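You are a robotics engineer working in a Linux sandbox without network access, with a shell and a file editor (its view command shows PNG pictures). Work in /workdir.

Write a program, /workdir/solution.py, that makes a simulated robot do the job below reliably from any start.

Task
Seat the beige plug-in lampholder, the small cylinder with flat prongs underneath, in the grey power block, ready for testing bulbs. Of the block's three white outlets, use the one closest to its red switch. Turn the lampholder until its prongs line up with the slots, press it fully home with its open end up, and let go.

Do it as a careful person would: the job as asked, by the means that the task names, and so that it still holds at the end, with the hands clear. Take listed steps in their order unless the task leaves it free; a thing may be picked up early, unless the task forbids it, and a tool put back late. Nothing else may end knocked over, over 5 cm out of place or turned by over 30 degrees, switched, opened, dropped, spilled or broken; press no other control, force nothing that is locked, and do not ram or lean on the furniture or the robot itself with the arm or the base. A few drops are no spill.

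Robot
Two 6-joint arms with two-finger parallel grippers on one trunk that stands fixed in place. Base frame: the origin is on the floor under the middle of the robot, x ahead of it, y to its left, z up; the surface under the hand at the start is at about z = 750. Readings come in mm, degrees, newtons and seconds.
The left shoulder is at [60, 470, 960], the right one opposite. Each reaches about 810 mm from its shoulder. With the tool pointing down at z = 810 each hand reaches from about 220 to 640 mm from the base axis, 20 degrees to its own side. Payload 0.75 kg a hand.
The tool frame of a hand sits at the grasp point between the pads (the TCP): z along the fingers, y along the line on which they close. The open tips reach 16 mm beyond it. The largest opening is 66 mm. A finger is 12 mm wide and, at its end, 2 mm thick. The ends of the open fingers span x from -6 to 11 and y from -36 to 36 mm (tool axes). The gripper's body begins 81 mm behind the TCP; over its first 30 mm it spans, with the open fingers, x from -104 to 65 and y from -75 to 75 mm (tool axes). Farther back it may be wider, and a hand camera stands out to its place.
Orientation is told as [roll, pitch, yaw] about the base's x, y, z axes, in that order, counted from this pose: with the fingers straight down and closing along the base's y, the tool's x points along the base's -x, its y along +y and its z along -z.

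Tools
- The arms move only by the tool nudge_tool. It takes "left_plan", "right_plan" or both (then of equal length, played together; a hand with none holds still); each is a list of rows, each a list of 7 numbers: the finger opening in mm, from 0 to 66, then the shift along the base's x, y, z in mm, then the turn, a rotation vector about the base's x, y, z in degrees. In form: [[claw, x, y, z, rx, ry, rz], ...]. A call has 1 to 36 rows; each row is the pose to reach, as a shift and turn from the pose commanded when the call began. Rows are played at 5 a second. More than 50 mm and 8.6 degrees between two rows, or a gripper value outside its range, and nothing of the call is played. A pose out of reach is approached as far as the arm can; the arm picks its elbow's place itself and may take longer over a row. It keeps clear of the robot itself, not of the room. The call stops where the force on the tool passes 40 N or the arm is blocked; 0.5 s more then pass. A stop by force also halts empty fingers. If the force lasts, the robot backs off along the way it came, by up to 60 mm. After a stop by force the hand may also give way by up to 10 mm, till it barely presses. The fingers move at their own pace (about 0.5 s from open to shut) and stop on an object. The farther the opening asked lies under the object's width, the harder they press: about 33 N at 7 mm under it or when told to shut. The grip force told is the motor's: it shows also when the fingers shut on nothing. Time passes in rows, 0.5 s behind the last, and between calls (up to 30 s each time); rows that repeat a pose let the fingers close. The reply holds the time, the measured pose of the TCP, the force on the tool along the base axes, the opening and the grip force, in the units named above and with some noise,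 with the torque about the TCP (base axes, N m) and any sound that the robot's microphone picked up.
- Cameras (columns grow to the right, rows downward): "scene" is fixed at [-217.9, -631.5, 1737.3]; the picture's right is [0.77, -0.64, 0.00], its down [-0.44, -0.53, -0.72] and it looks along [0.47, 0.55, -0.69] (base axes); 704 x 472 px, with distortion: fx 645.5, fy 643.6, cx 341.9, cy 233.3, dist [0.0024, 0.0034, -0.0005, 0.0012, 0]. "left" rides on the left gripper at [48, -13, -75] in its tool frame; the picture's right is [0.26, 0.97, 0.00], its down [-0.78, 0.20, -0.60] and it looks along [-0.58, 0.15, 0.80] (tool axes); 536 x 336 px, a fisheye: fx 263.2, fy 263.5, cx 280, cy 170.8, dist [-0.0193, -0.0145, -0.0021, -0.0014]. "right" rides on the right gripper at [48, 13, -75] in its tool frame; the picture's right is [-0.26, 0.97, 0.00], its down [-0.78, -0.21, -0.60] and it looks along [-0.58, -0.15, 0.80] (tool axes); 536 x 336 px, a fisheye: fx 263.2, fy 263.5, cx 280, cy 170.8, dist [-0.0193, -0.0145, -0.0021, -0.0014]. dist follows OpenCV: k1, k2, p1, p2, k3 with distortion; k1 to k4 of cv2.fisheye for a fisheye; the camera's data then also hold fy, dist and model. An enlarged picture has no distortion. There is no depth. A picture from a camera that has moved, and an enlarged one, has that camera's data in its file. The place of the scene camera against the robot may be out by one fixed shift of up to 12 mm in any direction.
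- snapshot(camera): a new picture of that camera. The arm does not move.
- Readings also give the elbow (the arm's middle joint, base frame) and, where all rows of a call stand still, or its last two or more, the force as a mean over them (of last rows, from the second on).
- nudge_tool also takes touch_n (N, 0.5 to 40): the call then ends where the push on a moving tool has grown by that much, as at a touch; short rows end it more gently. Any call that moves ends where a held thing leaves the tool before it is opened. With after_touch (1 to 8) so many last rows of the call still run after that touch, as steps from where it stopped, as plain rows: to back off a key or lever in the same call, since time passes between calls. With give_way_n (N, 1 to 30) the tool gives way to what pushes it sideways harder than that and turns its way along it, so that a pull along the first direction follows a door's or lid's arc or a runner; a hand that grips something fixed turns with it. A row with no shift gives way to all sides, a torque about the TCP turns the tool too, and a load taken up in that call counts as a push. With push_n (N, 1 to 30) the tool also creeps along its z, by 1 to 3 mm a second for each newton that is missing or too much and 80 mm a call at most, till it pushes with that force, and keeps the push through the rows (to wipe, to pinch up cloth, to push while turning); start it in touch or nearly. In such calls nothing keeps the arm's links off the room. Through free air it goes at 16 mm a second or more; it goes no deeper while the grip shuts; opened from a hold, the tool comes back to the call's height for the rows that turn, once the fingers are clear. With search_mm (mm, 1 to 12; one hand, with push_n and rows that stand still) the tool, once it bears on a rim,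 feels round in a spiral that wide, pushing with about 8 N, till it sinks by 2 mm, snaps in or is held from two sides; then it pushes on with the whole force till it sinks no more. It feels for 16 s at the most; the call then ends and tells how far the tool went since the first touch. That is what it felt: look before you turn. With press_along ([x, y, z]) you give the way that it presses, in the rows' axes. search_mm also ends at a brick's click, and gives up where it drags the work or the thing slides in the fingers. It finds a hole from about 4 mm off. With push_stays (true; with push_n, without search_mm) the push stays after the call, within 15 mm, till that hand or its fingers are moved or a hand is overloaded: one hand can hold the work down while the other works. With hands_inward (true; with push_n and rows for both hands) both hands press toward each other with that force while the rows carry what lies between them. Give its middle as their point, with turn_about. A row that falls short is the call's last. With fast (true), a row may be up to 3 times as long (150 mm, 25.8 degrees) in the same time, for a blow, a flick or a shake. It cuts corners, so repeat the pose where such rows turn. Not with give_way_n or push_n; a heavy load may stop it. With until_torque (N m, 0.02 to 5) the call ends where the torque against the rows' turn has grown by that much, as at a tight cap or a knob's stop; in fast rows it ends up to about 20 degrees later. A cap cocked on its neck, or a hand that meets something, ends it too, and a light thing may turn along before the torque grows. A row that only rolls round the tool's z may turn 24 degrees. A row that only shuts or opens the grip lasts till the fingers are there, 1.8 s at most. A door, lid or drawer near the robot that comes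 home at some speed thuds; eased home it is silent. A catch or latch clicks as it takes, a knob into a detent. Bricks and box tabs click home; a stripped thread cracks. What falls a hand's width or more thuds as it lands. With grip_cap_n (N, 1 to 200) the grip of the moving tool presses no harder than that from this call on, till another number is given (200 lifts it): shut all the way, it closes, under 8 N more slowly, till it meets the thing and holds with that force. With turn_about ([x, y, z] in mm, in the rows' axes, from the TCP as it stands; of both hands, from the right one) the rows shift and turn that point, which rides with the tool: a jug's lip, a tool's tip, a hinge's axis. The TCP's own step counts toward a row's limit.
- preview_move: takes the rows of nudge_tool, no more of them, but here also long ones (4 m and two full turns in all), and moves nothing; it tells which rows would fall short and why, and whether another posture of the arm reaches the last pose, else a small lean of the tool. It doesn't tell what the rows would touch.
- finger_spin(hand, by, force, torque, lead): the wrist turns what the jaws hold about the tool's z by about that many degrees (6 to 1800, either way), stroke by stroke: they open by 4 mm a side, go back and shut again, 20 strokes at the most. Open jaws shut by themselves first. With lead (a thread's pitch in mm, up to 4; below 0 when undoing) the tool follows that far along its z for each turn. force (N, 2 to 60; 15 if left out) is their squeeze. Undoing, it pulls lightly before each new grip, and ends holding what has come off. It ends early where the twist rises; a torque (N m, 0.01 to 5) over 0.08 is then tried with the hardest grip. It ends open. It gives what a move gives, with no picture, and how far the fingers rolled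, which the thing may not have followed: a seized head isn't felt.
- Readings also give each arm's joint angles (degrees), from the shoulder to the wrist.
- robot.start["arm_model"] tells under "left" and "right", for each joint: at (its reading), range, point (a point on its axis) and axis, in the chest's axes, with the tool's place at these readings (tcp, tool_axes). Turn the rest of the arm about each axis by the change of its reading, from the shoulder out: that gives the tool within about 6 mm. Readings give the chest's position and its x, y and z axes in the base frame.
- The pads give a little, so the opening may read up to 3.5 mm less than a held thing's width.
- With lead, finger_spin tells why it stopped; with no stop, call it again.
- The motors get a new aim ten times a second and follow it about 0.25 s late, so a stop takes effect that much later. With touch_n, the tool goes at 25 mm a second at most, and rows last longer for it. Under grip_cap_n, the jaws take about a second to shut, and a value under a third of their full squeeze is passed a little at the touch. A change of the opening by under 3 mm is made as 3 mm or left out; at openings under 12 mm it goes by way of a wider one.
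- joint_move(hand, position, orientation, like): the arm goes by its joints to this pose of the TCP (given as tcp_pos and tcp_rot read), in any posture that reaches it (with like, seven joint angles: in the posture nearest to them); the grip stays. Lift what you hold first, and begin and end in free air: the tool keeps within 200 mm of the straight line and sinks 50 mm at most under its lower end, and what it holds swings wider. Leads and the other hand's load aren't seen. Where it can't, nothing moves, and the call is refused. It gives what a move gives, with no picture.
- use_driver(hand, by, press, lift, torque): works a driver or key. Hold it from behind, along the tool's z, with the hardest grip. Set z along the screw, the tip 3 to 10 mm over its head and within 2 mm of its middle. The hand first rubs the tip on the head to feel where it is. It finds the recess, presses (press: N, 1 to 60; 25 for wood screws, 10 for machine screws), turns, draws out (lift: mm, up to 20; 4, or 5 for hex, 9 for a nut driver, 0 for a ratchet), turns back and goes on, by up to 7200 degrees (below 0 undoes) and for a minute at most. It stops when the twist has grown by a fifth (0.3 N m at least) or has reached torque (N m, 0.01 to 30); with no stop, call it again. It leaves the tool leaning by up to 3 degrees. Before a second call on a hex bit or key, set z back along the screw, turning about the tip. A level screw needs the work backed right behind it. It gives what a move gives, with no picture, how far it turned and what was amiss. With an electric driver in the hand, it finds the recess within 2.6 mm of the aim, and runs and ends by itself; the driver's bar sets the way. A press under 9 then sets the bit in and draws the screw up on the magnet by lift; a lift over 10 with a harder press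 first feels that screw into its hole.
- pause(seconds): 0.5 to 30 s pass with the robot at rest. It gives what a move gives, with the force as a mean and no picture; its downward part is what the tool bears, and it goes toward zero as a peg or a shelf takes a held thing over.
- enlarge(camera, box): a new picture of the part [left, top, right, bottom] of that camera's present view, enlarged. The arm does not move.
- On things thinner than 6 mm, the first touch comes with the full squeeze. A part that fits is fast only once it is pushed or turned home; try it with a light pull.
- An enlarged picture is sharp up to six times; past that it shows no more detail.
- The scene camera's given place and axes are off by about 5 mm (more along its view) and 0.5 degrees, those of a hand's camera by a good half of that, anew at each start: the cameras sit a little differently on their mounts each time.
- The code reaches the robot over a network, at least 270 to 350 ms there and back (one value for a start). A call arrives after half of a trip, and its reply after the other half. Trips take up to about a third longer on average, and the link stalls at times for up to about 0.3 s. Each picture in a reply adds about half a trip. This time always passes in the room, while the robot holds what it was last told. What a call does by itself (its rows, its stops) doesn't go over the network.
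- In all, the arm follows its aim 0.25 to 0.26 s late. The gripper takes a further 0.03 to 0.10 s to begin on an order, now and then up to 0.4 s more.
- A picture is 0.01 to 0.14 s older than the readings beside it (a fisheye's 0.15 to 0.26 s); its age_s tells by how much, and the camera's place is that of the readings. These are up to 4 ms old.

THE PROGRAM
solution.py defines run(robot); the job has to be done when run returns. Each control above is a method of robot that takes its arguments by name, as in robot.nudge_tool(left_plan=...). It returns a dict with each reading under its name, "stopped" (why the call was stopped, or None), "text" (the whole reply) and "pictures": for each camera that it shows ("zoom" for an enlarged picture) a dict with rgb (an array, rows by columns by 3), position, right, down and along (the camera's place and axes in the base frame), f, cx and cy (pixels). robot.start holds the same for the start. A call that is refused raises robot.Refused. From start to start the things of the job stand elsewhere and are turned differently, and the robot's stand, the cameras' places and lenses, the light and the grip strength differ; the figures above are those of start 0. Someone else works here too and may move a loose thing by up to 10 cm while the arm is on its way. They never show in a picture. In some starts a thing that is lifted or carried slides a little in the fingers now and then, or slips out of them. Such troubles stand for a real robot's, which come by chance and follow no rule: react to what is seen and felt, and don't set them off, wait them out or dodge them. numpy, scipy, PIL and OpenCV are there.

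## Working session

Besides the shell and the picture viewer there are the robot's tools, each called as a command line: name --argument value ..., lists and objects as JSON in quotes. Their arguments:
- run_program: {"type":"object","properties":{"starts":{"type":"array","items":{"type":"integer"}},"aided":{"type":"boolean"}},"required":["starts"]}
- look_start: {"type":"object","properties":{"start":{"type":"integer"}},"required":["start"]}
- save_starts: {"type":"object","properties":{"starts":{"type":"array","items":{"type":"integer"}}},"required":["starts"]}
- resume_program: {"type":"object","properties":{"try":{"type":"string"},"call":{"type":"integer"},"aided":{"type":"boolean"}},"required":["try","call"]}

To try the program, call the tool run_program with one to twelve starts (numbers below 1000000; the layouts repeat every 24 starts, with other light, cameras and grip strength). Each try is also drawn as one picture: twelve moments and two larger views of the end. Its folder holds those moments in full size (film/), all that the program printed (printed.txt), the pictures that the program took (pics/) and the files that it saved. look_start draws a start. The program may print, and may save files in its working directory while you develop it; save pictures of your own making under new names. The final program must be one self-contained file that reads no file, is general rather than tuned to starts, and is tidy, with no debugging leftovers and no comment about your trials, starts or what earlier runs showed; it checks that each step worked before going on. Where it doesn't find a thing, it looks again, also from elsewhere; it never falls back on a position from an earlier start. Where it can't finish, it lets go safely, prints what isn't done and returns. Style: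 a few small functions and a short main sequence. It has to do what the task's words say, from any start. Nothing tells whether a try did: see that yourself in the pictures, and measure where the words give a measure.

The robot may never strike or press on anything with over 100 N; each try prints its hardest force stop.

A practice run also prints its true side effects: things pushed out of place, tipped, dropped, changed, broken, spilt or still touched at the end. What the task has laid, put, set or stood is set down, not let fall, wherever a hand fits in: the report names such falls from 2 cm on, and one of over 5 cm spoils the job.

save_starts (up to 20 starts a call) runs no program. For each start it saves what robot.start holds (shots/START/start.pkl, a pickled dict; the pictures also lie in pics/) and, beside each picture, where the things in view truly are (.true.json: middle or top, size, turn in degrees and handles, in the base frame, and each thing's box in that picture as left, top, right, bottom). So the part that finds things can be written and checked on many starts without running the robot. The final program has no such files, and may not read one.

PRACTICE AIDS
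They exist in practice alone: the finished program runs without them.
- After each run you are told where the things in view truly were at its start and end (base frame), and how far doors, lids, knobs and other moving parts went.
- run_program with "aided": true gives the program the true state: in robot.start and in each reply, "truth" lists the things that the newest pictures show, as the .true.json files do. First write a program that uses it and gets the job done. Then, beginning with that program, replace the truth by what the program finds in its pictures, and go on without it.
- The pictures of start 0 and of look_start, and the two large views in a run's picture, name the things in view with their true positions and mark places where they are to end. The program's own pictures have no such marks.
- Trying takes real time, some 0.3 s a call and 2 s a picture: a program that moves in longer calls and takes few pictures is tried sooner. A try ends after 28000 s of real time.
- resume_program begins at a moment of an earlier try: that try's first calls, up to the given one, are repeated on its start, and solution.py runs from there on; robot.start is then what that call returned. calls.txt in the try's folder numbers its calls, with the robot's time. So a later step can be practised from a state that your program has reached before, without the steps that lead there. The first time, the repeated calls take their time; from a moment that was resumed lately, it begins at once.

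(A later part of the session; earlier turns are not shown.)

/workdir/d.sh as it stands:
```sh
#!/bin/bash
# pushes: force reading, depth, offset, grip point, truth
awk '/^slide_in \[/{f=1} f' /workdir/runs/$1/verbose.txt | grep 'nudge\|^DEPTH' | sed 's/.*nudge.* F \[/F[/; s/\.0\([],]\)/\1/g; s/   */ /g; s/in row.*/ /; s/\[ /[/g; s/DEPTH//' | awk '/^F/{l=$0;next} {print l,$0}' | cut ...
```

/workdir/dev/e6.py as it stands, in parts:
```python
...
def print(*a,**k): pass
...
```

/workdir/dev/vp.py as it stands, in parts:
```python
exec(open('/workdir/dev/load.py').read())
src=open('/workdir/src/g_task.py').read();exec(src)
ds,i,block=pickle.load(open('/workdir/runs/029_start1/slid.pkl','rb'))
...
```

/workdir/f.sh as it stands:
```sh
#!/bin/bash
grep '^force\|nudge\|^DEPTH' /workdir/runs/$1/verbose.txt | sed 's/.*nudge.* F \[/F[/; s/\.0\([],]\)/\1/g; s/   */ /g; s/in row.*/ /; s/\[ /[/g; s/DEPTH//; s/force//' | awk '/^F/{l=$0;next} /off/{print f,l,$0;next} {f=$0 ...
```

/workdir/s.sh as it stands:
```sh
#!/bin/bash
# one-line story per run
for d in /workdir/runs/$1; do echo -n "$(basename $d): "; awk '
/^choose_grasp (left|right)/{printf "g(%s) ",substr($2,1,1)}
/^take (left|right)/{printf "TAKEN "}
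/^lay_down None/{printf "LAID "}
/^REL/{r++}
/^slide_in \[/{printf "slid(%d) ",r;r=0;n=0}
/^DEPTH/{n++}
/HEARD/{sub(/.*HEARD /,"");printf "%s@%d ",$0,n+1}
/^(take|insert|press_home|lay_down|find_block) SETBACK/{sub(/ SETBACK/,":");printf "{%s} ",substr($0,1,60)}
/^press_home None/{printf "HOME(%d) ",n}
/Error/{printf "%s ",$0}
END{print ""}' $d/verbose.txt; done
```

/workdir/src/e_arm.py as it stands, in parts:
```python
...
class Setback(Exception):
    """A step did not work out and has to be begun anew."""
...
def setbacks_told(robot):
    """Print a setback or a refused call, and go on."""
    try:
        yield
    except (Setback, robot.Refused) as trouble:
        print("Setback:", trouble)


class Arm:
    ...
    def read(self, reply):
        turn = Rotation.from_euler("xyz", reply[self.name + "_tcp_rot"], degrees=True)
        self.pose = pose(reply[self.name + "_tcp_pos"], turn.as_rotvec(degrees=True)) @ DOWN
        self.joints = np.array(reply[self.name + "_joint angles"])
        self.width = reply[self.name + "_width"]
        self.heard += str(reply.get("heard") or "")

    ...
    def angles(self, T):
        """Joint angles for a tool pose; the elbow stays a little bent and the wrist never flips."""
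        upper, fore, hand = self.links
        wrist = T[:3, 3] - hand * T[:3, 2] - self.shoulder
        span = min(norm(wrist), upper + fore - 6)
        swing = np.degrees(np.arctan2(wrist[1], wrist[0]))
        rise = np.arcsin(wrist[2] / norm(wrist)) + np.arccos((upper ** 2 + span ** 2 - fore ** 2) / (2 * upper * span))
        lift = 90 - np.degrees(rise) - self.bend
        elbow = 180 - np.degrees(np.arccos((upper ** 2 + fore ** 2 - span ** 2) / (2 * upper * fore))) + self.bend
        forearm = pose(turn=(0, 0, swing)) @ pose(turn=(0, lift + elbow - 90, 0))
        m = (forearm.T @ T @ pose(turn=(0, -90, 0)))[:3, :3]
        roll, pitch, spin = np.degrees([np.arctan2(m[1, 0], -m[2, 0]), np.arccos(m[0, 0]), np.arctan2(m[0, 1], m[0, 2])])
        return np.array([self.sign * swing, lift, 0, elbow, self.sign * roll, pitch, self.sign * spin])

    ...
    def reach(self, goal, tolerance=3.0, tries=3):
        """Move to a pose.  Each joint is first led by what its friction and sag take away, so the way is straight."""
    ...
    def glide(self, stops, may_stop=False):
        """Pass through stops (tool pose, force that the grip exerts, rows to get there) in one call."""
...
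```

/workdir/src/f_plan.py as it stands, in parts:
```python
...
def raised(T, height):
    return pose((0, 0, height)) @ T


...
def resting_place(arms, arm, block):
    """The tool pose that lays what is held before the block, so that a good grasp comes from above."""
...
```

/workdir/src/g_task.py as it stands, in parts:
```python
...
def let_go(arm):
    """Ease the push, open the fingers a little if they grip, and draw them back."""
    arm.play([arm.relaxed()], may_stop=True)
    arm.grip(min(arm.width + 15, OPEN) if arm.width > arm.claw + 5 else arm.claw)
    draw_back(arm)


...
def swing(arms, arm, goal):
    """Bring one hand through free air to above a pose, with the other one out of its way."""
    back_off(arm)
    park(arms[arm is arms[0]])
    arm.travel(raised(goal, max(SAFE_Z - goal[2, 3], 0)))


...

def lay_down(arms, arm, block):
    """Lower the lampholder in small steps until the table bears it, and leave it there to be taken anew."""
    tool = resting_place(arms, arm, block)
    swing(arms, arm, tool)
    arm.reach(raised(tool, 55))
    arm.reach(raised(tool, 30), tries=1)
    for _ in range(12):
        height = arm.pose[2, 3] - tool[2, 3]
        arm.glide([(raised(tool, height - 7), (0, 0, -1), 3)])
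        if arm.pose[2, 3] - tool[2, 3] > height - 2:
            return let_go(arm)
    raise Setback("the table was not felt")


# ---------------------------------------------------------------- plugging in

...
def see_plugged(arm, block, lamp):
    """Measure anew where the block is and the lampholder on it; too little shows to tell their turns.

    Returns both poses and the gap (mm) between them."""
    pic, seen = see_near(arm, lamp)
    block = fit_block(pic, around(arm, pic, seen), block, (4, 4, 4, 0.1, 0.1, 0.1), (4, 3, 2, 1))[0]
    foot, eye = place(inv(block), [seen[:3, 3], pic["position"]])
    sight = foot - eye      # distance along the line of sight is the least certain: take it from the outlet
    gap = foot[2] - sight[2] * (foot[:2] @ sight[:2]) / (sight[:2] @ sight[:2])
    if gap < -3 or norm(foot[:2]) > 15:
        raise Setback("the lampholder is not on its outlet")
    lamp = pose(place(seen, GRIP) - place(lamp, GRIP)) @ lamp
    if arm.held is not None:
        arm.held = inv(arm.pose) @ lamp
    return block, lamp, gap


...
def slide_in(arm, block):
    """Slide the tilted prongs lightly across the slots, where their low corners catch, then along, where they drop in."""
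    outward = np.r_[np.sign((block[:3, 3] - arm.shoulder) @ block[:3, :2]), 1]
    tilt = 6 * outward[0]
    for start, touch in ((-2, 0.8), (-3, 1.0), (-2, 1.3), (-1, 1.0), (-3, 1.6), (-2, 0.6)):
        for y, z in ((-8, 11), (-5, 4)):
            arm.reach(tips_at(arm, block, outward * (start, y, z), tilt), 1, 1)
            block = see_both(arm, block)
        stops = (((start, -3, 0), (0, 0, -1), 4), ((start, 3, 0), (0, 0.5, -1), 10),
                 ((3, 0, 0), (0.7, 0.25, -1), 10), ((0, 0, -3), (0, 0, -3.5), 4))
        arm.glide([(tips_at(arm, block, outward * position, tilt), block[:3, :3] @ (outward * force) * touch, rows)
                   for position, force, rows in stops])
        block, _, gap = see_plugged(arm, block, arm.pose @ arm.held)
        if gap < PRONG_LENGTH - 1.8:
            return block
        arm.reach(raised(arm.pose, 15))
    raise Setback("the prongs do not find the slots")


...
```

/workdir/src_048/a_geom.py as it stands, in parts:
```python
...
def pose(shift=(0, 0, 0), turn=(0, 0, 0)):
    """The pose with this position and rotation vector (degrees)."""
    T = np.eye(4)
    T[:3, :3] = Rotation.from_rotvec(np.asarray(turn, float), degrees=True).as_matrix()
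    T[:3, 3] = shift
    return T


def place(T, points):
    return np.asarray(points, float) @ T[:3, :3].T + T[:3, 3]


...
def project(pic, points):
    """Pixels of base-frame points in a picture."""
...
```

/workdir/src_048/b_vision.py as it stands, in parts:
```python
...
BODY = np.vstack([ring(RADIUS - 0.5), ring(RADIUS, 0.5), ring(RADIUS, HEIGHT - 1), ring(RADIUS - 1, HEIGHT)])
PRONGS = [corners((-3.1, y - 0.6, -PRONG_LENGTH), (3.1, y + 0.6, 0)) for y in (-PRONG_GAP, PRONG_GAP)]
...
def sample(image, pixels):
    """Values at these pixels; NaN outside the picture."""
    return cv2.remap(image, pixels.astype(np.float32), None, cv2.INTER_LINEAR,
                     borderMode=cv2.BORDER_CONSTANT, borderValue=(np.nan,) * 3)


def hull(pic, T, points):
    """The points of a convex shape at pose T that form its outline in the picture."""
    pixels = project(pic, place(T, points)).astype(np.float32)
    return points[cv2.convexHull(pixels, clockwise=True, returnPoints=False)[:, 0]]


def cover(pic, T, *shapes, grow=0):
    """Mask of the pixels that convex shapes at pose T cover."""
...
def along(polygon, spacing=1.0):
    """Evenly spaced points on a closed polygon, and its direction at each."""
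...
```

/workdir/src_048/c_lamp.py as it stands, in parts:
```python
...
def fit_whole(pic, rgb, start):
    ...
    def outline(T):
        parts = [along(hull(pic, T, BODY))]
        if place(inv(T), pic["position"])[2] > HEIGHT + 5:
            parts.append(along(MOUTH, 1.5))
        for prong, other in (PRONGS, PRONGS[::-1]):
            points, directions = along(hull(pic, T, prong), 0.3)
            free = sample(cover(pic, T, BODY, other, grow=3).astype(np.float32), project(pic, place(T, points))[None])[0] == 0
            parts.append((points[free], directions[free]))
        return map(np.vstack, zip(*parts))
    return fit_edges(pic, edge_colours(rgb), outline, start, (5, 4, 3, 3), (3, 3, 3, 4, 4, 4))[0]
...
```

resume_program --try "050_start107" --call 59 --aided true

```text
start 107: the program ran to its end; ended at 151 s after 43 calls; force stops 0; side effects: none; picture: runs/055_start107/film.png
truly, at the start (base frame, mm): plug-in lampholder middle [416.0, 81.0, 778.0], turned -33.0 degrees; right bench outlet middle [540.0, 5.0, 781.0], turned -90.0 degrees; reset button middle [530.0, -34.0, 792.0], slid to -0.0 (shut 0.0, open 3.0); power block switch middle [540.0, -92.0, 794.0], turned to -12.0 degrees (shut -12.0, open 12.0); dimmer knob middle [540.0, -163.0, 797.0], turned to 135.0 degrees (shut -135.0, open 135.0); test button middle [550.0, -34.0, 792.0], slid to -0.0 (shut 0.0, open 3.0); pliers middle [483.0, -199.0, 758.0], turned 88.0 degrees; insulating tape middle [550.0, -272.0, 759.0], turned -90.0 degrees; cross screwdriver middle [645.0, -175.0, 765.0], turned -84.0 degrees; voltage pen middle [635.0, 50.0, 759.0], turned 99.0 degrees
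truly, at the end (base frame, mm): plug-in lampholder middle [539.0, 6.0, 803.0], turned -90.0 degrees; right bench outlet middle [540.0, 5.0, 781.0], turned -90.0 degrees; reset button middle [530.0, -34.0, 792.0], slid to -0.0 (shut 0.0, open 3.0); test button middle [550.0, -34.0, 792.0], slid to -0.0 (shut 0.0, open 3.0); power block switch middle [540.0, -92.0, 794.0], turned to -12.0 degrees (shut -12.0, open 12.0); voltage pen middle [635.0, 50.0, 759.0], turned 99.0 degrees; outlet tester middle [628.0, 209.0, 763.0], turned -107.0 degrees; dimmer knob middle [540.0, -163.0, 797.0], turned to 135.0 degrees (shut -135.0, open 135.0); chrome cover plate middle [750.0, -30.0, 760.0], turned -90.0 degrees; cross screwdriver middle [645.0, -175.0, 765.0], turned -84.0 degrees; pliers middle [483.0, -199.0, 758.0], turned 88.0 degrees; insulating tape middle [550.0, -272.0, 759.0], turned -90.0 degrees; sponge middle [650.0, -470.0, 816.0]; parts dish middle [890.0, 95.0, 771.0], turned -90.0 degrees; warm white globe bulb middle [905.0, -77.0, 802.0], turned 180.0 degrees
truly, parts that move: reset button slides from 0 (shut) to 3 (open) mm: -0 at the start, -0 to -0 on the way, -0 at the end; power block switch turns from -12 (shut) to 12 (open) degrees: -12 at the start, -12 to -12 on the way, -12 at the end; dimmer knob turns from -135 (shut) to 135 (open) degrees: 135 at the start, 135 to 135 on the way, 135 at the end; test button slides from 0 (shut) to 3 (open) mm: -0 at the start, -0 to -0 on the way, -0 at the end
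home 2
```

```bash
cd /workdir; ./f.sh 055_start107 | tail -16
```

```text
 F[12.5, -7.1, 4.6] w 34.3   9.8 off [-0. -0.1] grip [-0.5 0.6 1.9] ([540, 4, 809], -91, 2)
 F[-2, 2.4, 10.7] w 34.3   10.1 off [-0.4 -0.1] grip [-0.7 0.9 1.7] ([540, 4, 808], -90, 1)
 F[-3.9, 3.7, 11.8] w 34.3   10.1 off [-0.6 -0.2] grip [-0.7 0.7 1.9] ([540, 4, 808], -91, 2)
 F[-0.8, -1.7, 13.2] w 34.3   10.4 off [-0.4 -0.1] grip [-0.4 0.5 2.1] ([540, 4, 808], -91, 2)
 F[2.7, -1.7, 15.5] w 34.3   10.7 off [-0.9 0. ] grip [-0.6 0.8 2. ] ([539, 4, 808], -91, 2)
 F[14, -12.4, -9.4] w 49.2   11.1 off [-0.3 -1.2] grip [5.3 0.3 44.4] ([539, 4, 808], -91, 2)
 F[0.8, -1.5, 9.9] w 14.5   11.9 off [0.9 1.9] grip [16.3 -1.1 18.6] ([540, 6, 807], -91, 3)
 F[-5.8, 8.5, 13] w 14.0   12.0 off [-2. 0.] grip [16.4 1.3 17.7] ([538, 5, 807], -91, 3)
 F[8.5, -4.2, 15.1] w 14.0   12.1 off [-1.5 0. ] grip [16.7 1.5 17.8] ([539, 5, 807], -90, 2)
 F[-6.8, 3.3, 18.9] w 14.3   12.3 off [-0.4 0.7] grip [16.5 1.1 17.6] ([539, 5, 807], -89, 1)
 F[-1.2, -0.9, 20.4] w 14.5   12.4 off [-0.2 0.7] grip [16.6 0.8 17.3] ([539, 5, 807], -89, 1)
 F[1.2, -0.9, 24] w 14.3   12.5 off [-0.7 0.7] grip [16.7 0.8 17.5] ([539, 5, 807], -90, 1)
 F[-8.8, 5.9, 25.7] w 14.3   12.7 off [-1. 1.] grip [16.4 0.8 17.5] ([539, 5, 807], -90, 2)
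 F[-0.7, 3.1, 27.2] w 14.0 HEARD snap  15.9 off [-1.4 1.2] grip [16.4 1. 17.1] ([539, 6, 803], -90, 3)
 F[-11.7, 6.3, 29.9] w 13.8   16.1 off [-0.9 1.4] grip [16.3 1.1 17.3] ([539, 6, 803], -90, 3)
```

```bash
cd /workdir; python3 - <<'EOF'
def sub(f,a,b):
    s=open(f).read(); assert s.count(a)==1,(f,a,s.count(a)); open(f,'w').write(s.replace(a,b))
g='src/g_task.py'
s=open(g).read()
a=s.index('def lay_down(');b=s.index('# ---------------------------------------------------------------- plugging in')
s=s[:a]+'''def set_down(arm):
    """Lower the lampholder in small steps until something bears it, and let go."""
    start = arm.pose
    for _ in range(30):
        height = arm.pose[2, 3]
        arm.glide([(raised(start, height - start[2, 3] - 7), (0, 0, -1), 3)])
        if arm.pose[2, 3] > height - 2:
            return let_go(arm)
    raise Setback("nothing was felt under the lampholder")


def lay_down(arms, arm, block):
    """Lay the lampholder on the table, to be taken anew."""
    tool = resting_place(arms, arm, block)
    swing(arms, arm, tool)
    arm.reach(raised(tool, 55))
    arm.reach(raised(tool, 30), tries=1)
    set_down(arm)


'''+s[b:]
open(g,'w').write(s)
sub(g,'''            if arm.held is not None:
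                let_go(arm)
''','''            if arm.held is not None:
                set_down(arm)
''')
e='src/e_arm.py'
sub(e,'''    """Print a setback or a refused call, and go on."""''','''    """Print a setback, a refused call or a fit that has broken down, and go on."""''')
sub(e,'except (Setback, robot.Refused) as trouble','except (Setback, robot.Refused, ValueError, cv2.error) as trouble')
sub(e,'''        roll, pitch, spin = np.degrees([np.arctan2(m[1, 0], -m[2, 0]), np.arccos(m[0, 0]), np.arctan2(m[0, 1], m[0, 2])])
''','''        roll, spin = np.degrees(np.arctan2((m[1, 0], m[0, 1]), (-m[2, 0], m[0, 2])))
        pitch = np.degrees(np.arccos(m[0, 0].clip(-1, 1)))
''')
sub('src/c_lamp.py','''        for prong, other in (PRONGS, PRONGS[::-1]):
            points, directions = along(hull(pic, T, prong), 0.3)
            free = sample(cover(pic, T, BODY, other, grow=3).astype(np.float32), project(pic, place(T, points))[None])[0] == 0
''','''        for prong, other in (PRONGS, PRONGS[::-1]):
            points, directions = along(hull(pic, T, prong), 0.3)
            covered = cover(pic, T, BODY, other, grow=3).astype(np.float32)
            free = sample(covered, project(pic, place(T, points))[None])[0] == 0
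''')
sub(g,'''    """Slide the tilted prongs lightly across the slots, where their low corners catch, then along, where they drop in."""''','''    """Slide the tilted prongs lightly across the slots till their low corners catch, then along till they drop in."""''')
EOF
cat src/*.py | awk 'length>120{print FILENAME": "length": "$0}'; cat src/*.py > /tmp/all.py; python3 -m pyflakes /tmp/all.py 2>&1 | head; python3 - <<'EOF'
import ast,re
s=open('/tmp/all.py').read();t=ast.parse(s)
names=[n.name for n in ast.walk(t) if isinstance(n,(ast.FunctionDef,ast.ClassDef))]
for n in t.body:
    if isinstance(n,ast.Assign):
        names+=[x.id for x in ast.walk(n.targets[0]) if isinstance(x,ast.Name)]
print([n for n in names if len(re.findall(r'\b'+n+r'\b',s))<2]); print(len(s.splitlines()))
EOF
./mk.sh /dev/null; cp -r src src_056
```

```text
python3.13: No module named pyflakes
['__init__']
1066
```

run_program --starts '[120,121,123,128,129,132]' --aided true

```text
start 120: the program ran to its end; ended at 225 s after 148 calls; force stops 1, the hardest at 40 N; side effects: none; picture: runs/056_start120/film.png
truly, at the start (base frame, mm): plug-in lampholder middle [311.0, -73.0, 778.0], turned 176.0 degrees; right bench outlet middle [490.0, -95.0, 781.0], turned -90.0 degrees; dimmer knob middle [490.0, -263.0, 797.0], turned to 135.0 degrees (shut -135.0, open 135.0); power block switch middle [490.0, -192.0, 794.0], turned to -12.0 degrees (shut -12.0, open 12.0); reset button middle [480.0, -134.0, 792.0], slid to -0.0 (shut 0.0, open 3.0); test button middle [500.0, -134.0, 792.0], slid to -0.0 (shut 0.0, open 3.0); pliers middle [433.0, -299.0, 758.0], turned 88.0 degrees; battery cap middle [575.0, 23.0, 759.0], turned 99.0 degrees; outlet tester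 middle [578.0, 109.0, 763.0], turned -107.0 degrees; voltage pen middle [585.0, -50.0, 759.0], turned 99.0 degrees; insulating tape middle [500.0, -372.0, 759.0], turned -90.0 degrees; cross screwdriver middle [595.0, -275.0, 765.0], turned -84.0 degrees; chrome cover plate middle [700.0, -130.0, 760.0], turned -90.0 degrees
truly, at the end (base frame, mm): plug-in lampholder middle [489.0, -95.0, 803.0], turned 92.0 degrees; right bench outlet middle [490.0, -95.0, 781.0], turned -90.0 degrees; reset button middle [480.0, -134.0, 792.0], slid to -0.0 (shut 0.0, open 3.0); test button middle [500.0, -134.0, 792.0], slid to -0.0 (shut 0.0, open 3.0); voltage pen button middle [588.0, -64.0, 770.0], slid to -0.0 (shut 0.0, open 2.0); voltage pen middle [585.0, -50.0, 759.0], turned 99.0 degrees; battery cap middle [575.0, 23.0, 759.0], turned 99.0 degrees; power block switch middle [490.0, -192.0, 794.0], turned to -12.0 degrees (shut -12.0, open 12.0); outlet tester middle [578.0, 109.0, 763.0], turned -107.0 degrees; dimmer knob middle [490.0, -263.0, 797.0], turned to 135.0 degrees (shut -135.0, open 135.0); pliers middle [433.0, -299.0, 758.0], turned 88.0 degrees; chrome cover plate middle [700.0, -130.0, 760.0], turned -90.0 degrees; cross screwdriver middle [595.0, -275.0, 765.0], turned -84.0 degrees; insulating tape middle [500.0, -372.0, 759.0], turned -90.0 degrees; parts dish middle [840.0, -5.0, 771.0], turned -90.0 degrees; sponge middle [600.0, -570.0, 816.0]
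truly, parts that move: dimmer knob turns from -135 (shut) to 135 (open) degrees: 135 at the start, 135 to 135 on the way, 135 at the end; power block switch turns from -12 (shut) to 12 (open) degrees: -12 at the start, -12 to -12 on the way, -12 at the end; reset button slides from 0 (shut) to 3 (open) mm: -0 at the start, -0 to -0 on the way, -0 at the end; test button slides from 0 (shut) to 3 (open) mm: -0 at the start, -0 to -0 on the way, -0 at the end; fourth lampholder turns from -2 (shut) to 2 (open) degrees: 0 at the start, 0 to 0 on the way, 0 at the end; voltage pen button slides from 0 (shut) to 2 (open) mm: -0 at the start, -0 to -0 on the way, -0 at the end
Setback: the lampholder is no longer where it was
Setback: the lampholder does not show where it should be
The lampholder is plugged in.

start 121: the program ran to its end; ended at 144 s after 99 calls; force stops 2, the hardest at 42 N; side effects: none; picture: runs/056_start121/film.png
truly, at the start (base frame, mm): plug-in lampholder middle [225.0, -52.0, 778.0], turned 27.0 degrees; right bench outlet middle [490.0, -45.0, 781.0], turned -90.0 degrees; dimmer knob middle [490.0, -213.0, 797.0], turned to 135.0 degrees (shut -135.0, open 135.0); reset button middle [480.0, -84.0, 792.0], slid to -0.0 (shut 0.0, open 3.0); pliers middle [433.0, -249.0, 758.0], turned 88.0 degrees; power block switch middle [490.0, -142.0, 794.0], turned to -12.0 degrees (shut -12.0, open 12.0); test button middle [500.0, -84.0, 792.0], slid to -0.0 (shut 0.0, open 3.0); battery cap middle [575.0, 73.0, 759.0], turned 99.0 degrees; insulating tape middle [500.0, -322.0, 759.0], turned -90.0 degrees; outlet tester middle [578.0, 159.0, 763.0], turned -107.0 degrees; voltage pen middle [585.0, 0.0, 759.0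], turned 99.0 degrees; cross screwdriver middle [595.0, -225.0, 765.0], turned -84.0 degrees; sponge middle [600.0, -520.0, 816.0]
truly, at the end (base frame, mm): plug-in lampholder middle [490.0, -45.0, 803.0], turned -92.0 degrees; right bench outlet middle [490.0, -45.0, 781.0], turned -90.0 degrees; reset button middle [480.0, -84.0, 792.0], slid to -0.0 (shut 0.0, open 3.0); test button middle [500.0, -84.0, 792.0], slid to -0.0 (shut 0.0, open 3.0); power block switch middle [490.0, -142.0, 794.0], turned to -12.0 degrees (shut -12.0, open 12.0); dimmer knob middle [490.0, -213.0, 797.0], turned to 135.0 degrees (shut -135.0, open 135.0); voltage pen button middle [588.0, -14.0, 770.0], slid to -0.0 (shut 0.0, open 2.0); voltage pen middle [585.0, 0.0, 759.0], turned 99.0 degrees; pliers middle [433.0, -249.0, 758.0], turned 88.0 degrees; cross screwdriver middle [595.0, -225.0, 765.0], turned -84.0 degrees; battery cap middle [575.0, 73.0, 759.0], turned 99.0 degrees; insulating tape middle [500.0, -322.0, 759.0], turned -90.0 degrees; chrome cover plate middle [700.0, -80.0, 760.0], turned -90.0 degrees; outlet tester middle [578.0, 159.0, 763.0], turned -107.0 degrees; fourth lampholder middle [529.0, 453.0, 767.0], turned to 0.0 degrees (shut -2.0, open 2.0); extension cord middle [442.0, 538.0, 754.0]
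truly, parts that move: dimmer knob turns from -135 (shut) to 135 (open) degrees: 135 at the start, 135 to 135 on the way, 135 at the end; reset button slides from 0 (shut) to 3 (open) mm: -0 at the start, -0 to -0 on the way, -0 at the end; power block switch turns from -12 (shut) to 12 (open) degrees: -12 at the start, -12 to -12 on the way, -12 at the end; test button slides from 0 (shut) to 3 (open) mm: -0 at the start, -0 to -0 on the way, -0 at the end; fourth lampholder turns from -2 (shut) to 2 (open) degrees: 0 at the start, 0 to 0 on the way, 0 at the end; voltage pen button slides from 0 (shut) to 2 (open) mm: -0 at the start, -0 to -0 on the way, -0 at the end
The lampholder is plugged in.

start 123: the program ran to its end; ended at 116 s after 74 calls; force stops 0; side effects: none; picture: runs/056_start123/film.png
truly, at the start (base frame, mm): plug-in lampholder middle [241.0, 167.0, 778.0], turned -149.0 degrees; right bench outlet middle [490.0, 5.0, 781.0], turned -90.0 degrees; reset button middle [480.0, -34.0, 792.0], slid to -0.0 (shut 0.0, open 3.0); power block switch middle [490.0, -92.0, 794.0], turned to -12.0 degrees (shut -12.0, open 12.0); dimmer knob middle [490.0, -163.0, 797.0], turned to 135.0 degrees (shut -135.0, open 135.0); test button middle [500.0, -34.0, 792.0], slid to -0.0 (shut 0.0, open 3.0); pliers middle [433.0, -199.0, 758.0], turned 88.0 degrees; fourth lampholder middle [529.0, 503.0, 767.0], turned to 0.0 degrees (shut -2.0, open 2.0); outlet tester middle [578.0, 209.0, 763.0], turned -107.0 degrees; extension cord middle [443.0, 588.0, 754.0]; split cord end middle [438.0, 588.0, 752.0], turned -90.0 degrees; battery cap middle [575.0, 123.0, 759.0], turned 99.0 degrees; insulating tape middle [500.0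, -272.0, 759.0], turned -90.0 degrees; extension cord plug middle [506.0, 612.0, 760.0], turned -121.0 degrees; cross screwdriver middle [595.0, -175.0, 765.0], turned -84.0 degrees; neutral cord tail middle [431.0, 635.0, 753.0]
truly, at the end (base frame, mm): plug-in lampholder middle [490.0, 5.0, 803.0], turned -89.0 degrees; right bench outlet middle [490.0, 5.0, 781.0], turned -90.0 degrees; reset button middle [480.0, -34.0, 792.0], slid to -0.0 (shut 0.0, open 3.0); test button middle [500.0, -34.0, 792.0], slid to -0.0 (shut 0.0, open 3.0); voltage pen middle [585.0, 50.0, 759.0], turned 99.0 degrees; power block switch middle [490.0, -92.0, 794.0], turned to -12.0 degrees (shut -12.0, open 12.0); battery cap middle [575.0, 123.0, 759.0], turned 99.0 degrees; outlet tester middle [578.0, 209.0, 763.0], turned -107.0 degrees; dimmer knob middle [490.0, -163.0, 797.0], turned to 135.0 degrees (shut -135.0, open 135.0); chrome cover plate middle [700.0, -30.0, 760.0], turned -90.0 degrees; cross screwdriver middle [595.0, -175.0, 765.0], turned -84.0 degrees; pliers middle [433.0, -199.0, 758.0], turned 88.0 degrees; insulating tape middle [500.0, -272.0, 759.0], turned -90.0 degrees; sponge middle [600.0, -470.0, 816.0]; parts dish middle [840.0, 95.0, 771.0], turned -90.0 degrees; warm white globe bulb middle [855.0, -77.0, 802.0], turned 180.0 degrees
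truly, parts that move: reset button slides from 0 (shut) to 3 (open) mm: -0 at the start, -0 to -0 on the way, -0 at the end; power block switch turns from -12 (shut) to 12 (open) degrees: -12 at the start, -12 to -12 on the way, -12 at the end; dimmer knob turns from -135 (shut) to 135 (open) degrees: 135 at the start, 135 to 135 on the way, 135 at the end; test button slides from 0 (shut) to 3 (open) mm: -0 at the start, -0 to -0 on the way, -0 at the end; fourth lampholder turns from -2 (shut) to 2 (open) degrees: 0 at the start, 0 to 0 on the way, 0 at the end
The lampholder is plugged in.

start 128: the program ran to its end; ended at 132 s after 84 calls; force stops 0; side effects: none; picture: runs/056_start128/film.png
truly, at the start (base frame, mm): plug-in lampholder middle [367.0, 94.0, 778.0], turned -129.0 degrees; right bench outlet middle [490.0, -45.0, 781.0], turned -90.0 degrees; reset button middle [480.0, -84.0, 792.0], slid to -0.0 (shut 0.0, open 3.0); power block switch middle [490.0, -142.0, 794.0], turned to -12.0 degrees (shut -12.0, open 12.0); test button middle [500.0, -84.0, 792.0], slid to -0.0 (shut 0.0, open 3.0); dimmer knob middle [490.0, -213.0, 797.0], turned to 135.0 degrees (shut -135.0, open 135.0); pliers middle [433.0, -249.0, 758.0], turned 88.0 degrees; voltage pen middle [585.0, 0.0, 759.0], turned 99.0 degrees; insulating tape middle [500.0, -322.0, 759.0], turned -90.0 degrees; cross screwdriver middle [595.0, -225.0, 765.0], turned -84.0 degrees; battery cap middle [575.0, 73.0, 759.0], turned 99.0 degrees; outlet tester middle [578.0, 159.0, 763.0], turned -107.0 degrees; chrome cover plate middle [700.0, -80.0, 760.0], turned -90.0 degrees
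truly, at the end (base frame, mm): plug-in lampholder middle [490.0, -45.0, 803.0], turned -92.0 degrees; right bench outlet middle [490.0, -45.0, 781.0], turned -90.0 degrees; reset button middle [480.0, -84.0, 792.0], slid to -0.0 (shut 0.0, open 3.0); test button middle [500.0, -84.0, 792.0], slid to -0.0 (shut 0.0, open 3.0); voltage pen button middle [588.0, -14.0, 770.0], slid to -0.0 (shut 0.0, open 2.0); voltage pen middle [585.0, 0.0, 759.0], turned 99.0 degrees; battery cap middle [575.0, 73.0, 759.0], turned 99.0 degrees; power block switch middle [490.0, -142.0, 794.0], turned to -12.0 degrees (shut -12.0, open 12.0); outlet tester middle [578.0, 159.0, 763.0], turned -107.0 degrees; dimmer knob middle [490.0, -213.0, 797.0], turned to 135.0 degrees (shut -135.0, open 135.0); chrome cover plate middle [700.0, -80.0, 760.0], turned -90.0 degrees; pliers middle [433.0, -249.0, 758.0], turned 88.0 degrees; insulating tape middle [500.0, -322.0, 759.0], turned -90.0 degrees; cross screwdriver middle [595.0, -225.0, 765.0], turned -84.0 degrees; sponge middle [600.0, -520.0, 816.0]; parts dish middle [840.0, 45.0, 771.0], turned -90.0 degrees
truly, parts that move: reset button slides from 0 (shut) to 3 (open) mm: -0 at the start, -0 to -0 on the way, -0 at the end; power block switch turns from -12 (shut) to 12 (open) degrees: -12 at the start, -12 to -12 on the way, -12 at the end; test button slides from 0 (shut) to 3 (open) mm: -0 at the start, -0 to -0 on the way, -0 at the end; dimmer knob turns from -135 (shut) to 135 (open) degrees: 135 at the start, 135 to 135 on the way, 135 at the end; fourth lampholder turns from -2 (shut) to 2 (open) degrees: 0 at the start, 0 to 0 on the way, 0 at the end; voltage pen button slides from 0 (shut) to 2 (open) mm: -0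 at the start, -0 to -0 on the way, -0 at the end
The lampholder is plugged in.

start 129: the program ran to its end; ended at 240 s after 155 calls; force stops 19, the hardest at 40 N; side effects: none; picture: runs/056_start129/film.png
truly, at the start (base frame, mm): plug-in lampholder middle [332.0, 71.0, 778.0], turned -57.0 degrees; right bench outlet middle [490.0, 5.0, 781.0], turned -90.0 degrees; dimmer knob middle [490.0, -163.0, 797.0], turned to 135.0 degrees (shut -135.0, open 135.0); power block switch middle [490.0, -92.0, 794.0], turned to -12.0 degrees (shut -12.0, open 12.0); reset button middle [480.0, -34.0, 792.0], slid to -0.0 (shut 0.0, open 3.0); pliers middle [433.0, -199.0, 758.0], turned 88.0 degrees; test button middle [500.0, -34.0, 792.0], slid to -0.0 (shut 0.0, open 3.0); insulating tape middle [500.0, -272.0, 759.0], turned -90.0 degrees; cross screwdriver middle [595.0, -175.0, 765.0], turned -84.0 degrees; voltage pen middle [585.0, 50.0, 759.0], turned 99.0 degrees; battery cap middle [575.0, 123.0, 759.0], turned 99.0 degrees; outlet tester middle [578.0, 209.0, 763.0], turned -107.0 degrees
truly, at the end (base frame, mm): plug-in lampholder middle [484.0, 8.0, 810.0], turned -90.0 degrees; right bench outlet middle [490.0, 5.0, 781.0], turned -90.0 degrees; reset button middle [480.0, -34.0, 792.0], slid to -0.0 (shut 0.0, open 3.0); test button middle [500.0, -34.0, 792.0], slid to -0.0 (shut 0.0, open 3.0); voltage pen button middle [588.0, 36.0, 770.0], slid to -0.0 (shut 0.0, open 2.0); battery cap middle [575.0, 123.0, 759.0], turned 99.0 degrees; voltage pen middle [585.0, 50.0, 759.0], turned 99.0 degrees; power block switch middle [490.0, -92.0, 794.0], turned to -12.0 degrees (shut -12.0, open 12.0); outlet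 tester middle [578.0, 209.0, 763.0], turned -107.0 degrees; dimmer knob middle [490.0, -163.0, 797.0], turned to 135.0 degrees (shut -135.0, open 135.0); chrome cover plate middle [700.0, -30.0, 760.0], turned -90.0 degrees; pliers middle [433.0, -199.0, 758.0], turned 88.0 degrees; insulating tape middle [500.0, -272.0, 759.0], turned -90.0 degrees; cross screwdriver middle [595.0, -175.0, 765.0], turned -84.0 degrees; sponge middle [600.0, -470.0, 816.0]; parts dish middle [840.0, 95.0, 771.0], turned -90.0 degrees
truly, parts that move: dimmer knob turns from -135 (shut) to 135 (open) degrees: 135 at the start, 135 to 135 on the way, 135 at the end; power block switch turns from -12 (shut) to 12 (open) degrees: -12 at the start, -12 to -12 on the way, -12 at the end; reset button slides from 0 (shut) to 3 (open) mm: -0 at the start, -0 to -0 on the way, -0 at the end; test button slides from 0 (shut) to 3 (open) mm: -0 at the start, -0 to -0 on the way, -0 at the end; fourth lampholder turns from -2 (shut) to 2 (open) degrees: 0 at the start, 0 to 0 on the way, 0 at the end; voltage pen button slides from 0 (shut) to 2 (open) mm: -0 at the start, -0 to -0 on the way, -0 at the end
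The lampholder is plugged in.

start 132: the program ran to its end; ended at 117 s after 73 calls; force stops 0; side effects: none; picture: runs/056_start132/film.png
truly, at the start (base frame, mm): plug-in lampholder middle [452.0, 8.0, 778.0], turned 111.0 degrees; right bench outlet middle [540.0, 5.0, 781.0], turned -90.0 degrees; reset button middle [530.0, -34.0, 792.0], slid to -0.0 (shut 0.0, open 3.0); power block switch middle [540.0, -92.0, 794.0], turned to -12.0 degrees (shut -12.0, open 12.0); dimmer knob middle [540.0, -163.0, 797.0], turned to 135.0 degrees (shut -135.0, open 135.0); test button middle [550.0, -34.0, 792.0], slid to -0.0 (shut 0.0, open 3.0); pliers middle [483.0, -199.0, 758.0], turned 88.0 degrees; battery cap middle [625.0, 123.0, 759.0], turned 99.0 degrees; outlet tester middle [628.0, 209.0, 763.0], turned -107.0 degrees; voltage pen middle [635.0, 50.0, 759.0], turned 99.0 degrees
truly, at the end (base frame, mm): plug-in lampholder middle [540.0, 5.0, 802.0], turned 91.0 degrees; right bench outlet middle [540.0, 5.0, 781.0], turned -90.0 degrees; reset button middle [530.0, -34.0, 792.0], slid to -0.0 (shut 0.0, open 3.0); test button middle [550.0, -34.0, 792.0], slid to -0.0 (shut 0.0, open 3.0); power block switch middle [540.0, -92.0, 794.0], turned to -12.0 degrees (shut -12.0, open 12.0); voltage pen button middle [638.0, 36.0, 770.0], slid to -0.0 (shut 0.0, open 2.0); voltage pen middle [635.0, 50.0, 759.0], turned 99.0 degrees; pliers middle [483.0, -199.0, 758.0], turned 88.0 degrees; cross screwdriver middle [645.0, -175.0, 765.0], turned -84.0 degrees; battery cap middle [625.0, 123.0, 759.0], turned 99.0 degrees; chrome cover plate middle [750.0, -30.0, 760.0], turned -90.0 degrees; insulating tape middle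 [550.0, -272.0, 759.0], turned -90.0 degrees; outlet tester middle [628.0, 209.0, 763.0], turned -107.0 degrees; fourth lampholder middle [579.0, 503.0, 767.0], turned to 0.0 degrees (shut -2.0, open 2.0); split cord end middle [488.0, 588.0, 752.0], turned -90.0 degrees; extension cord middle [492.0, 588.0, 754.0]
truly, parts that move: reset button slides from 0 (shut) to 3 (open) mm: -0 at the start, -0 to -0 on the way, -0 at the end; power block switch turns from -12 (shut) to 12 (open) degrees: -12 at the start, -12 to -12 on the way, -12 at the end; dimmer knob turns from -135 (shut) to 135 (open) degrees: 135 at the start, 135 to 135 on the way, 135 at the end; test button slides from 0 (shut) to 3 (open) mm: -0 at the start, -0 to -0 on the way, -0 at the end; fourth lampholder turns from -2 (shut) to 2 (open) degrees: 0 at the start, 0 to 0 on the way, 0 at the end; voltage pen button slides from 0 (shut) to 2 (open) mm: -0 at the start, -0 to -0 on the way, -0 at the end
The lampholder is plugged in.
```

```bash
cd /workdir; ./s.sh '056*'
```

```text
056_start120: g(r) {take: the lampholder is no longer where it was} g(r) TAKEN LAID g(l) g(l) TAKEN slid(3) snap@17 HOME(18) 
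056_start121: g(r) g(r) TAKEN slid(3) snap@21 HOME(22) 
056_start123: g(l) g(l) TAKEN slid(3) snap@10 HOME(13) 
056_start128: g(l) g(l) TAKEN slid(3) snap@10 HOME(12) 
056_start129: g(l) g(l) g(l) TAKEN slid(3) snap@10 HOME(37) 
056_start132: g(l) g(r) TAKEN slid(3) snap@11 HOME(13) 
```

```bash
cd /workdir; ./d.sh 056_start129 | cut -c1-125; for s in 120 121; do echo; ./d.sh 056_start$s | cut -c1-125 | tail -n +5; done
```

```text
F[15.3, -10.8, 5.4] w 33.8   9.6 off [-0.1 0.6] grip [-3.7 3. 2.4] ([490, 5, 809], -91, 1)
F[-11.6, 10.4, 13] w 33.8   9.8 off [-0.1 0.3] grip [-3.4 3.2 2.6] ([490, 4, 809], -91, 1)
F[-8.6, 4.5, 14.5] w 33.8   9.9 off [-0.2 0.1] grip [-3.6 3. 2.6] ([490, 4, 808], -92, 2)
F[-2.1, -0.3, 17.8] w 33.8   10.4 off [0.2 0.1] grip [-3.8 3. 2.6] ([490, 4, 808], -91, 1)
F[-8, 2, 18.3] w 33.8   10.7 off [0.1 0.2] grip [-3.7 2.8 2.4] ([490, 4, 808], -91, 1)
F[-12.1, 3.4, 21.8] w 33.8   10.8 off [-0. 0.3] grip [-3.7 2.9 2.4] ([490, 4, 808], -92, 1)
F[-1.3, -2.5, 23.8] w 33.8   11.2 off [-0.1 0.5] grip [-3.6 2.9 2.4] ([490, 4, 807], -92, 1)
F[5.1, -7.6, 27.6] w 33.8   11.5 off [-0.3 0.5] grip [-3.4 3.2 2.4] ([490, 4, 807], -92, 1)
F[9.6, -11.4, 28.6] w 33.8   11.9 off [-0.2 0.6] grip [-3.7 3. 2.4] ([490, 5, 807], -92, 1)
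F[3.3, -9.2, 29.8] w 33.8 HEARD snap  15.5 off [-0.5 2.1] grip [-3.2 3.3 2.3] ([490, 6, 803], -92, 2)
F[-7.5, 7.7, 34.4] w 33.8   15.5 off [-0.6 1.6] grip [-3.3 3.3 2.5] ([490, 5, 803], -92, 2)
F[15.7, -11.9, -9.3] w 48.7   15.6 off [-0.6 1.3] grip [5.1 1.8 42.7] ([490, 5, 803], -92, 1)
F[-13.8, 10.9, 12.7] w 13.9   15.6 off [2.6 0.2] grip [15. 4.2 20.8] ([490, 5, 803], -92, 1)
F[13.5, -6.7, 13.7] w 13.7   15.4 off [2.8 0.4] grip [14.9 4.5 20.8] ([490, 5, 803], -92, 2)
F[22.7, -7.8, 15.3] w 12.5   14.9 off [4.4 0.2] grip [14.3 5.3 20.8] ([489, 5, 803], -92, 3)
F[2.6, -3.5, -0.1] w 13.2 stopped    14.6 off [2.5 -0.3] grip [14.5 6. 21. ] ([488, 5, 804], -92, 5)
F[4, -2.6, -0.3] w 12.7 stopped    13.9 off [1.3 -0.8] grip [14.5 7.8 22.1] ([487, 5, 805], -91, 8)
F[2.8, -4, -0.4] w 12.0 stopped    13.5 off [0.5 -1.1] grip [14. 9.6 22. ] ([487, 5, 805], -90, 9)
F[4.1, -3.2, -1.4] w 13.2 stopped    13.5 off [0.4 -0.6] grip [13.8 9.1 23.1] ([486, 6, 805], -90, 10)
F[5, -3.3, -1.2] w 13.2 stopped    13.7 off [-0.1 -0.2] grip [13.4 9.3 23.1] ([486, 6, 805], -90, 10)
F[4.6, -3.1, -1.7] w 13.0 stopped    13.3 off [-0.3 0. ] grip [13.2 9.7 24.1] ([486, 6, 806], -90, 10)
F[3, -2.5, -0.7] w 13.2 stopped    13.3 off [-0.4 0.3] grip [12.6 9.6 24.5] ([486, 6, 806], -90, 11)
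F[3.6, -3.6, -2.3] w 13.2 stopped    13.1 off [-0.6 0.8] grip [12.1 9.9 25. ] ([486, 7, 806], -91, 12)
F[0.7, 0.9, 13.7] w 13.7   12.1 off [2.9 0.6] grip [15.5 5. 19.8] ([488, 5, 806], -90, 5)
F[14.6, -5.6, 16.2] w 13.7   11.8 off [4.3 -0.8] grip [15.4 5.1 20.4] ([488, 5, 806], -90, 7)
F[25.1, -8.7, 17.8] w 14.4   12.2 off [1.4 -0.8] grip [16.1 7.4 21.3] ([486, 5, 806], -90, 11)
F[0.6, -0.3, -1.1] w 14.2 stopped    12.4 off [2.6 -0.8] grip [15. 7.6 22.7] ([486, 5, 806], -90, 9)
F[4.6, -3.3, -1.3] w 13.2 stopped    12.5 off [2. -0.3] grip [13.8 9.2 23.3] ([486, 6, 806], -90, 11)
F[5.4, -2.8, -1.1] w 12.7 stopped    12.7 off [1.6 0.3] grip [13.2 9.9 23.1] ([486, 6, 806], -91, 11)
F[5.1, -4.1, -1.3] w 12.5 stopped    12.2 off [1.4 0.4] grip [13. 10.4 23.7] ([486, 6, 806], -91, 12)
F[2.4, -1.9, -0.8] w 13.0 stopped    13.7 off [3. -2.2] grip [12. 11.9 27.6] ([485, 7, 806], -91, 12)
F[-3.2, 0.7, -0.3] w 13.4 stopped    13.6 off [2.9 -1.7] grip [10.8 11.9 29.1] ([485, 7, 807], -91, 13)
F[3.4, -2.4, -0.5] w 13.4 stopped    13.6 off [2.5 -1.4] grip [10.2 12.3 30.9] ([485, 7, 807], -91, 14)
F[2.2, -0.6, -0.4] w 13.4 stopped    13.1 off [1.8 -0.6] grip [8.9 11.7 31.4] ([485, 8, 808], -91, 15)
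F[4.9, -4.8, -1.7] w 13.2 stopped    14.3 off [2.2 -0.7] grip [6.7 13.1 33.8] ([484, 9, 808], -92, 16)
F[2.3, -2.8, -2.3] w 13.2 stopped    16.3 off [4.6 -3.7] grip [5.4 16.2 38.6] ([484, 9, 808], -92, 18)
F[-0.4, -1.2, -1.5] w 13.0 stopped    15.4 off [4.7 -4.4] grip [4.5 17.4 41.4] ([483, 10, 809], -92, 20)

F[11.2, -7.5, 16.7] w 33.6   12.4 off [0. 0.5] grip [-10. 1.5 12. ] ([489, -94, 807], 88, 3)
F[-11.1, 8.2, 0] w 33.6 stopped    12.7 off [-0.6 0.7] grip [-10.9 1.4 11.5] ([489, -93, 807], 89, 4)
F[19.6, -13.4, 22.1] w 33.6   12.9 off [-1.5 1.6] grip [-11. 1.2 10.6] ([488, -93, 807], 89, 4)
F[17.9, -18, -8] w 41.0   11.7 off [-2. -2.3] grip [-25.1 -1.5 48. ] ([488, -96, 807], 92, 4)
F[19.4, -15.1, 10.3] w 14.4   12.5 off [2.6 0.7] grip [15.2 -1.1 20.3] ([491, -94, 807], 92, 4)
F[13.4, -5.2, 15.4] w 14.4   12.8 off [-1.4 -0.1] grip [15.5 1.5 19.6] ([489, -95, 806], 92, 2)
F[15.2, -8.4, 18.7] w 14.4   13.4 off [-1.7 0.6] grip [15.3 2.3 19.9] ([489, -94, 806], 92, 3)
F[16.7, -14.3, 20.7] w 14.2   13.7 off [-1.2 1.6] grip [14.8 2.2 19.8] ([489, -94, 806], 92, 3)
F[1.6, 1.2, 21.5] w 14.0   14.2 off [-1.3 1.7] grip [14.8 2.1 19.9] ([489, -94, 806], 92, 3)
F[3.9, -3.8, 23.8] w 13.8   14.2 off [-1.3 1.1] grip [15.1 2.3 19.6] ([489, -94, 806], 92, 3)
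F[-11.4, 10.2, 24.3] w 13.6   15.0 off [-0.7 1.4] grip [14.8 2.4 19.5] ([489, -94, 805], 92, 3)
F[-1.8, 0.5, 26.5] w 13.6   15.1 off [-0.9 0.7] grip [15.3 1.8 19.2] ([489, -94, 804], 92, 2)
F[-7.4, 5.9, 28.8] w 13.4 HEARD snap  16.7 off [-0.7 1.2] grip [15. 2. 18.9] ([489, -94, 803], 92, 2)
F[-3, 1.7, 30] w 13.2   16.6 off [-0.7 0.9] grip [14.8 1.7 18.7] ([489, -94, 803], 92, 2)

F[-3.7, -0.7, 20.7] w 34.3   11.1 off [0.2 0.9] grip [-1.3 1.2 3.9] ([490, -45, 808], -91, 1)
F[4.8, 8.4, 20.2] w 34.3   11.9 off [0.4 -0. ] grip [-1.4 0.8 3.7] ([490, -45, 807], -91, 1)
F[-0.8, 1.4, 23.6] w 34.3   12.2 off [-1. -1.3] grip [-2.9 1. 2.1] ([489, -46, 807], -91, 3)
F[-6.8, -3.6, 27] w 34.3   11.8 off [-1.3 -1.7] grip [-2.8 1.1 1. ] ([489, -46, 807], -91, 2)
F[-8.7, -6.3, 27.2] w 34.3   12.0 off [-1.1 -1.5] grip [-3.1 0.8 1. ] ([489, -46, 807], -91, 2)
F[-8.7, -8.7, 27.3] w 34.3   12.0 off [-1.9 -1.5] grip [-4.2 1.4 -0.3] ([489, -46, 807], -92, 2)
F[-8.8, -6.5, 26.8] w 34.3   11.9 off [-2.2 -2. ] grip [-8.2 0.9 -3.7] ([489, -46, 807], -92, 2)
F[-12.8, -6.8, 31] w 34.0   12.2 off [-1.1 -1. ] grip [-12.4 0.6 -5.6] ([489, -45, 807], -92, 2)
F[-2.2, -3.5, 4] w 33.7 stopped    12.2 off [-1.6 -0.8] grip [-12.9 1.1 -6.8] ([489, -45, 807], -92, 1)
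F[-0.2, -1.6, 2.3] w 33.7 stopped    12.1 off [-1.2 -0.5] grip [-13.4 0.8 -6.4] ([490, -45, 807], -92, 1)
F[10.3, 9.6, -10.6] w 49.0   12.0 off [0.5 1.7] grip [-6.9 3.5 38. ] ([490, -45, 807], -92, 1)
F[6.3, 7.4, 12.1] w 13.6   12.1 off [-0.2 0.6] grip [17.6 1.2 18.8] ([490, -45, 807], -92, 1)
F[-12.1, -8.5, 18.1] w 13.6   12.2 off [-0. 0.5] grip [17.2 1.4 19.4] ([490, -45, 806], -92, 0)
F[0.4, 6.1, 18.9] w 13.6   12.2 off [0.3 0.2] grip [17.3 1.2 18.7] ([490, -45, 806], -92, 0)
F[-8.2, -5.6, 22.4] w 13.6   12.3 off [0.4 0. ] grip [17.1 1.6 19.1] ([490, -45, 806], -92, 0)
F[-7.4, -4.4, 23.1] w 13.6   14.7 off [-0.4 -0.8] grip [16.7 2. 19.2] ([490, -46, 804], -92, 2)
F[0.6, 3, 22.5] w 13.6 HEARD snap  16.1 off [-0.6 -1.8] grip [16.8 1.8 18.8] ([490, -46, 803], -92, 2)
F[-11.9, -10.8, 27.9] w 13.3   15.9 off [-0.4 -0.8] grip [16.1 1.8 19. ] ([490, -45, 803], -92, 2)
```

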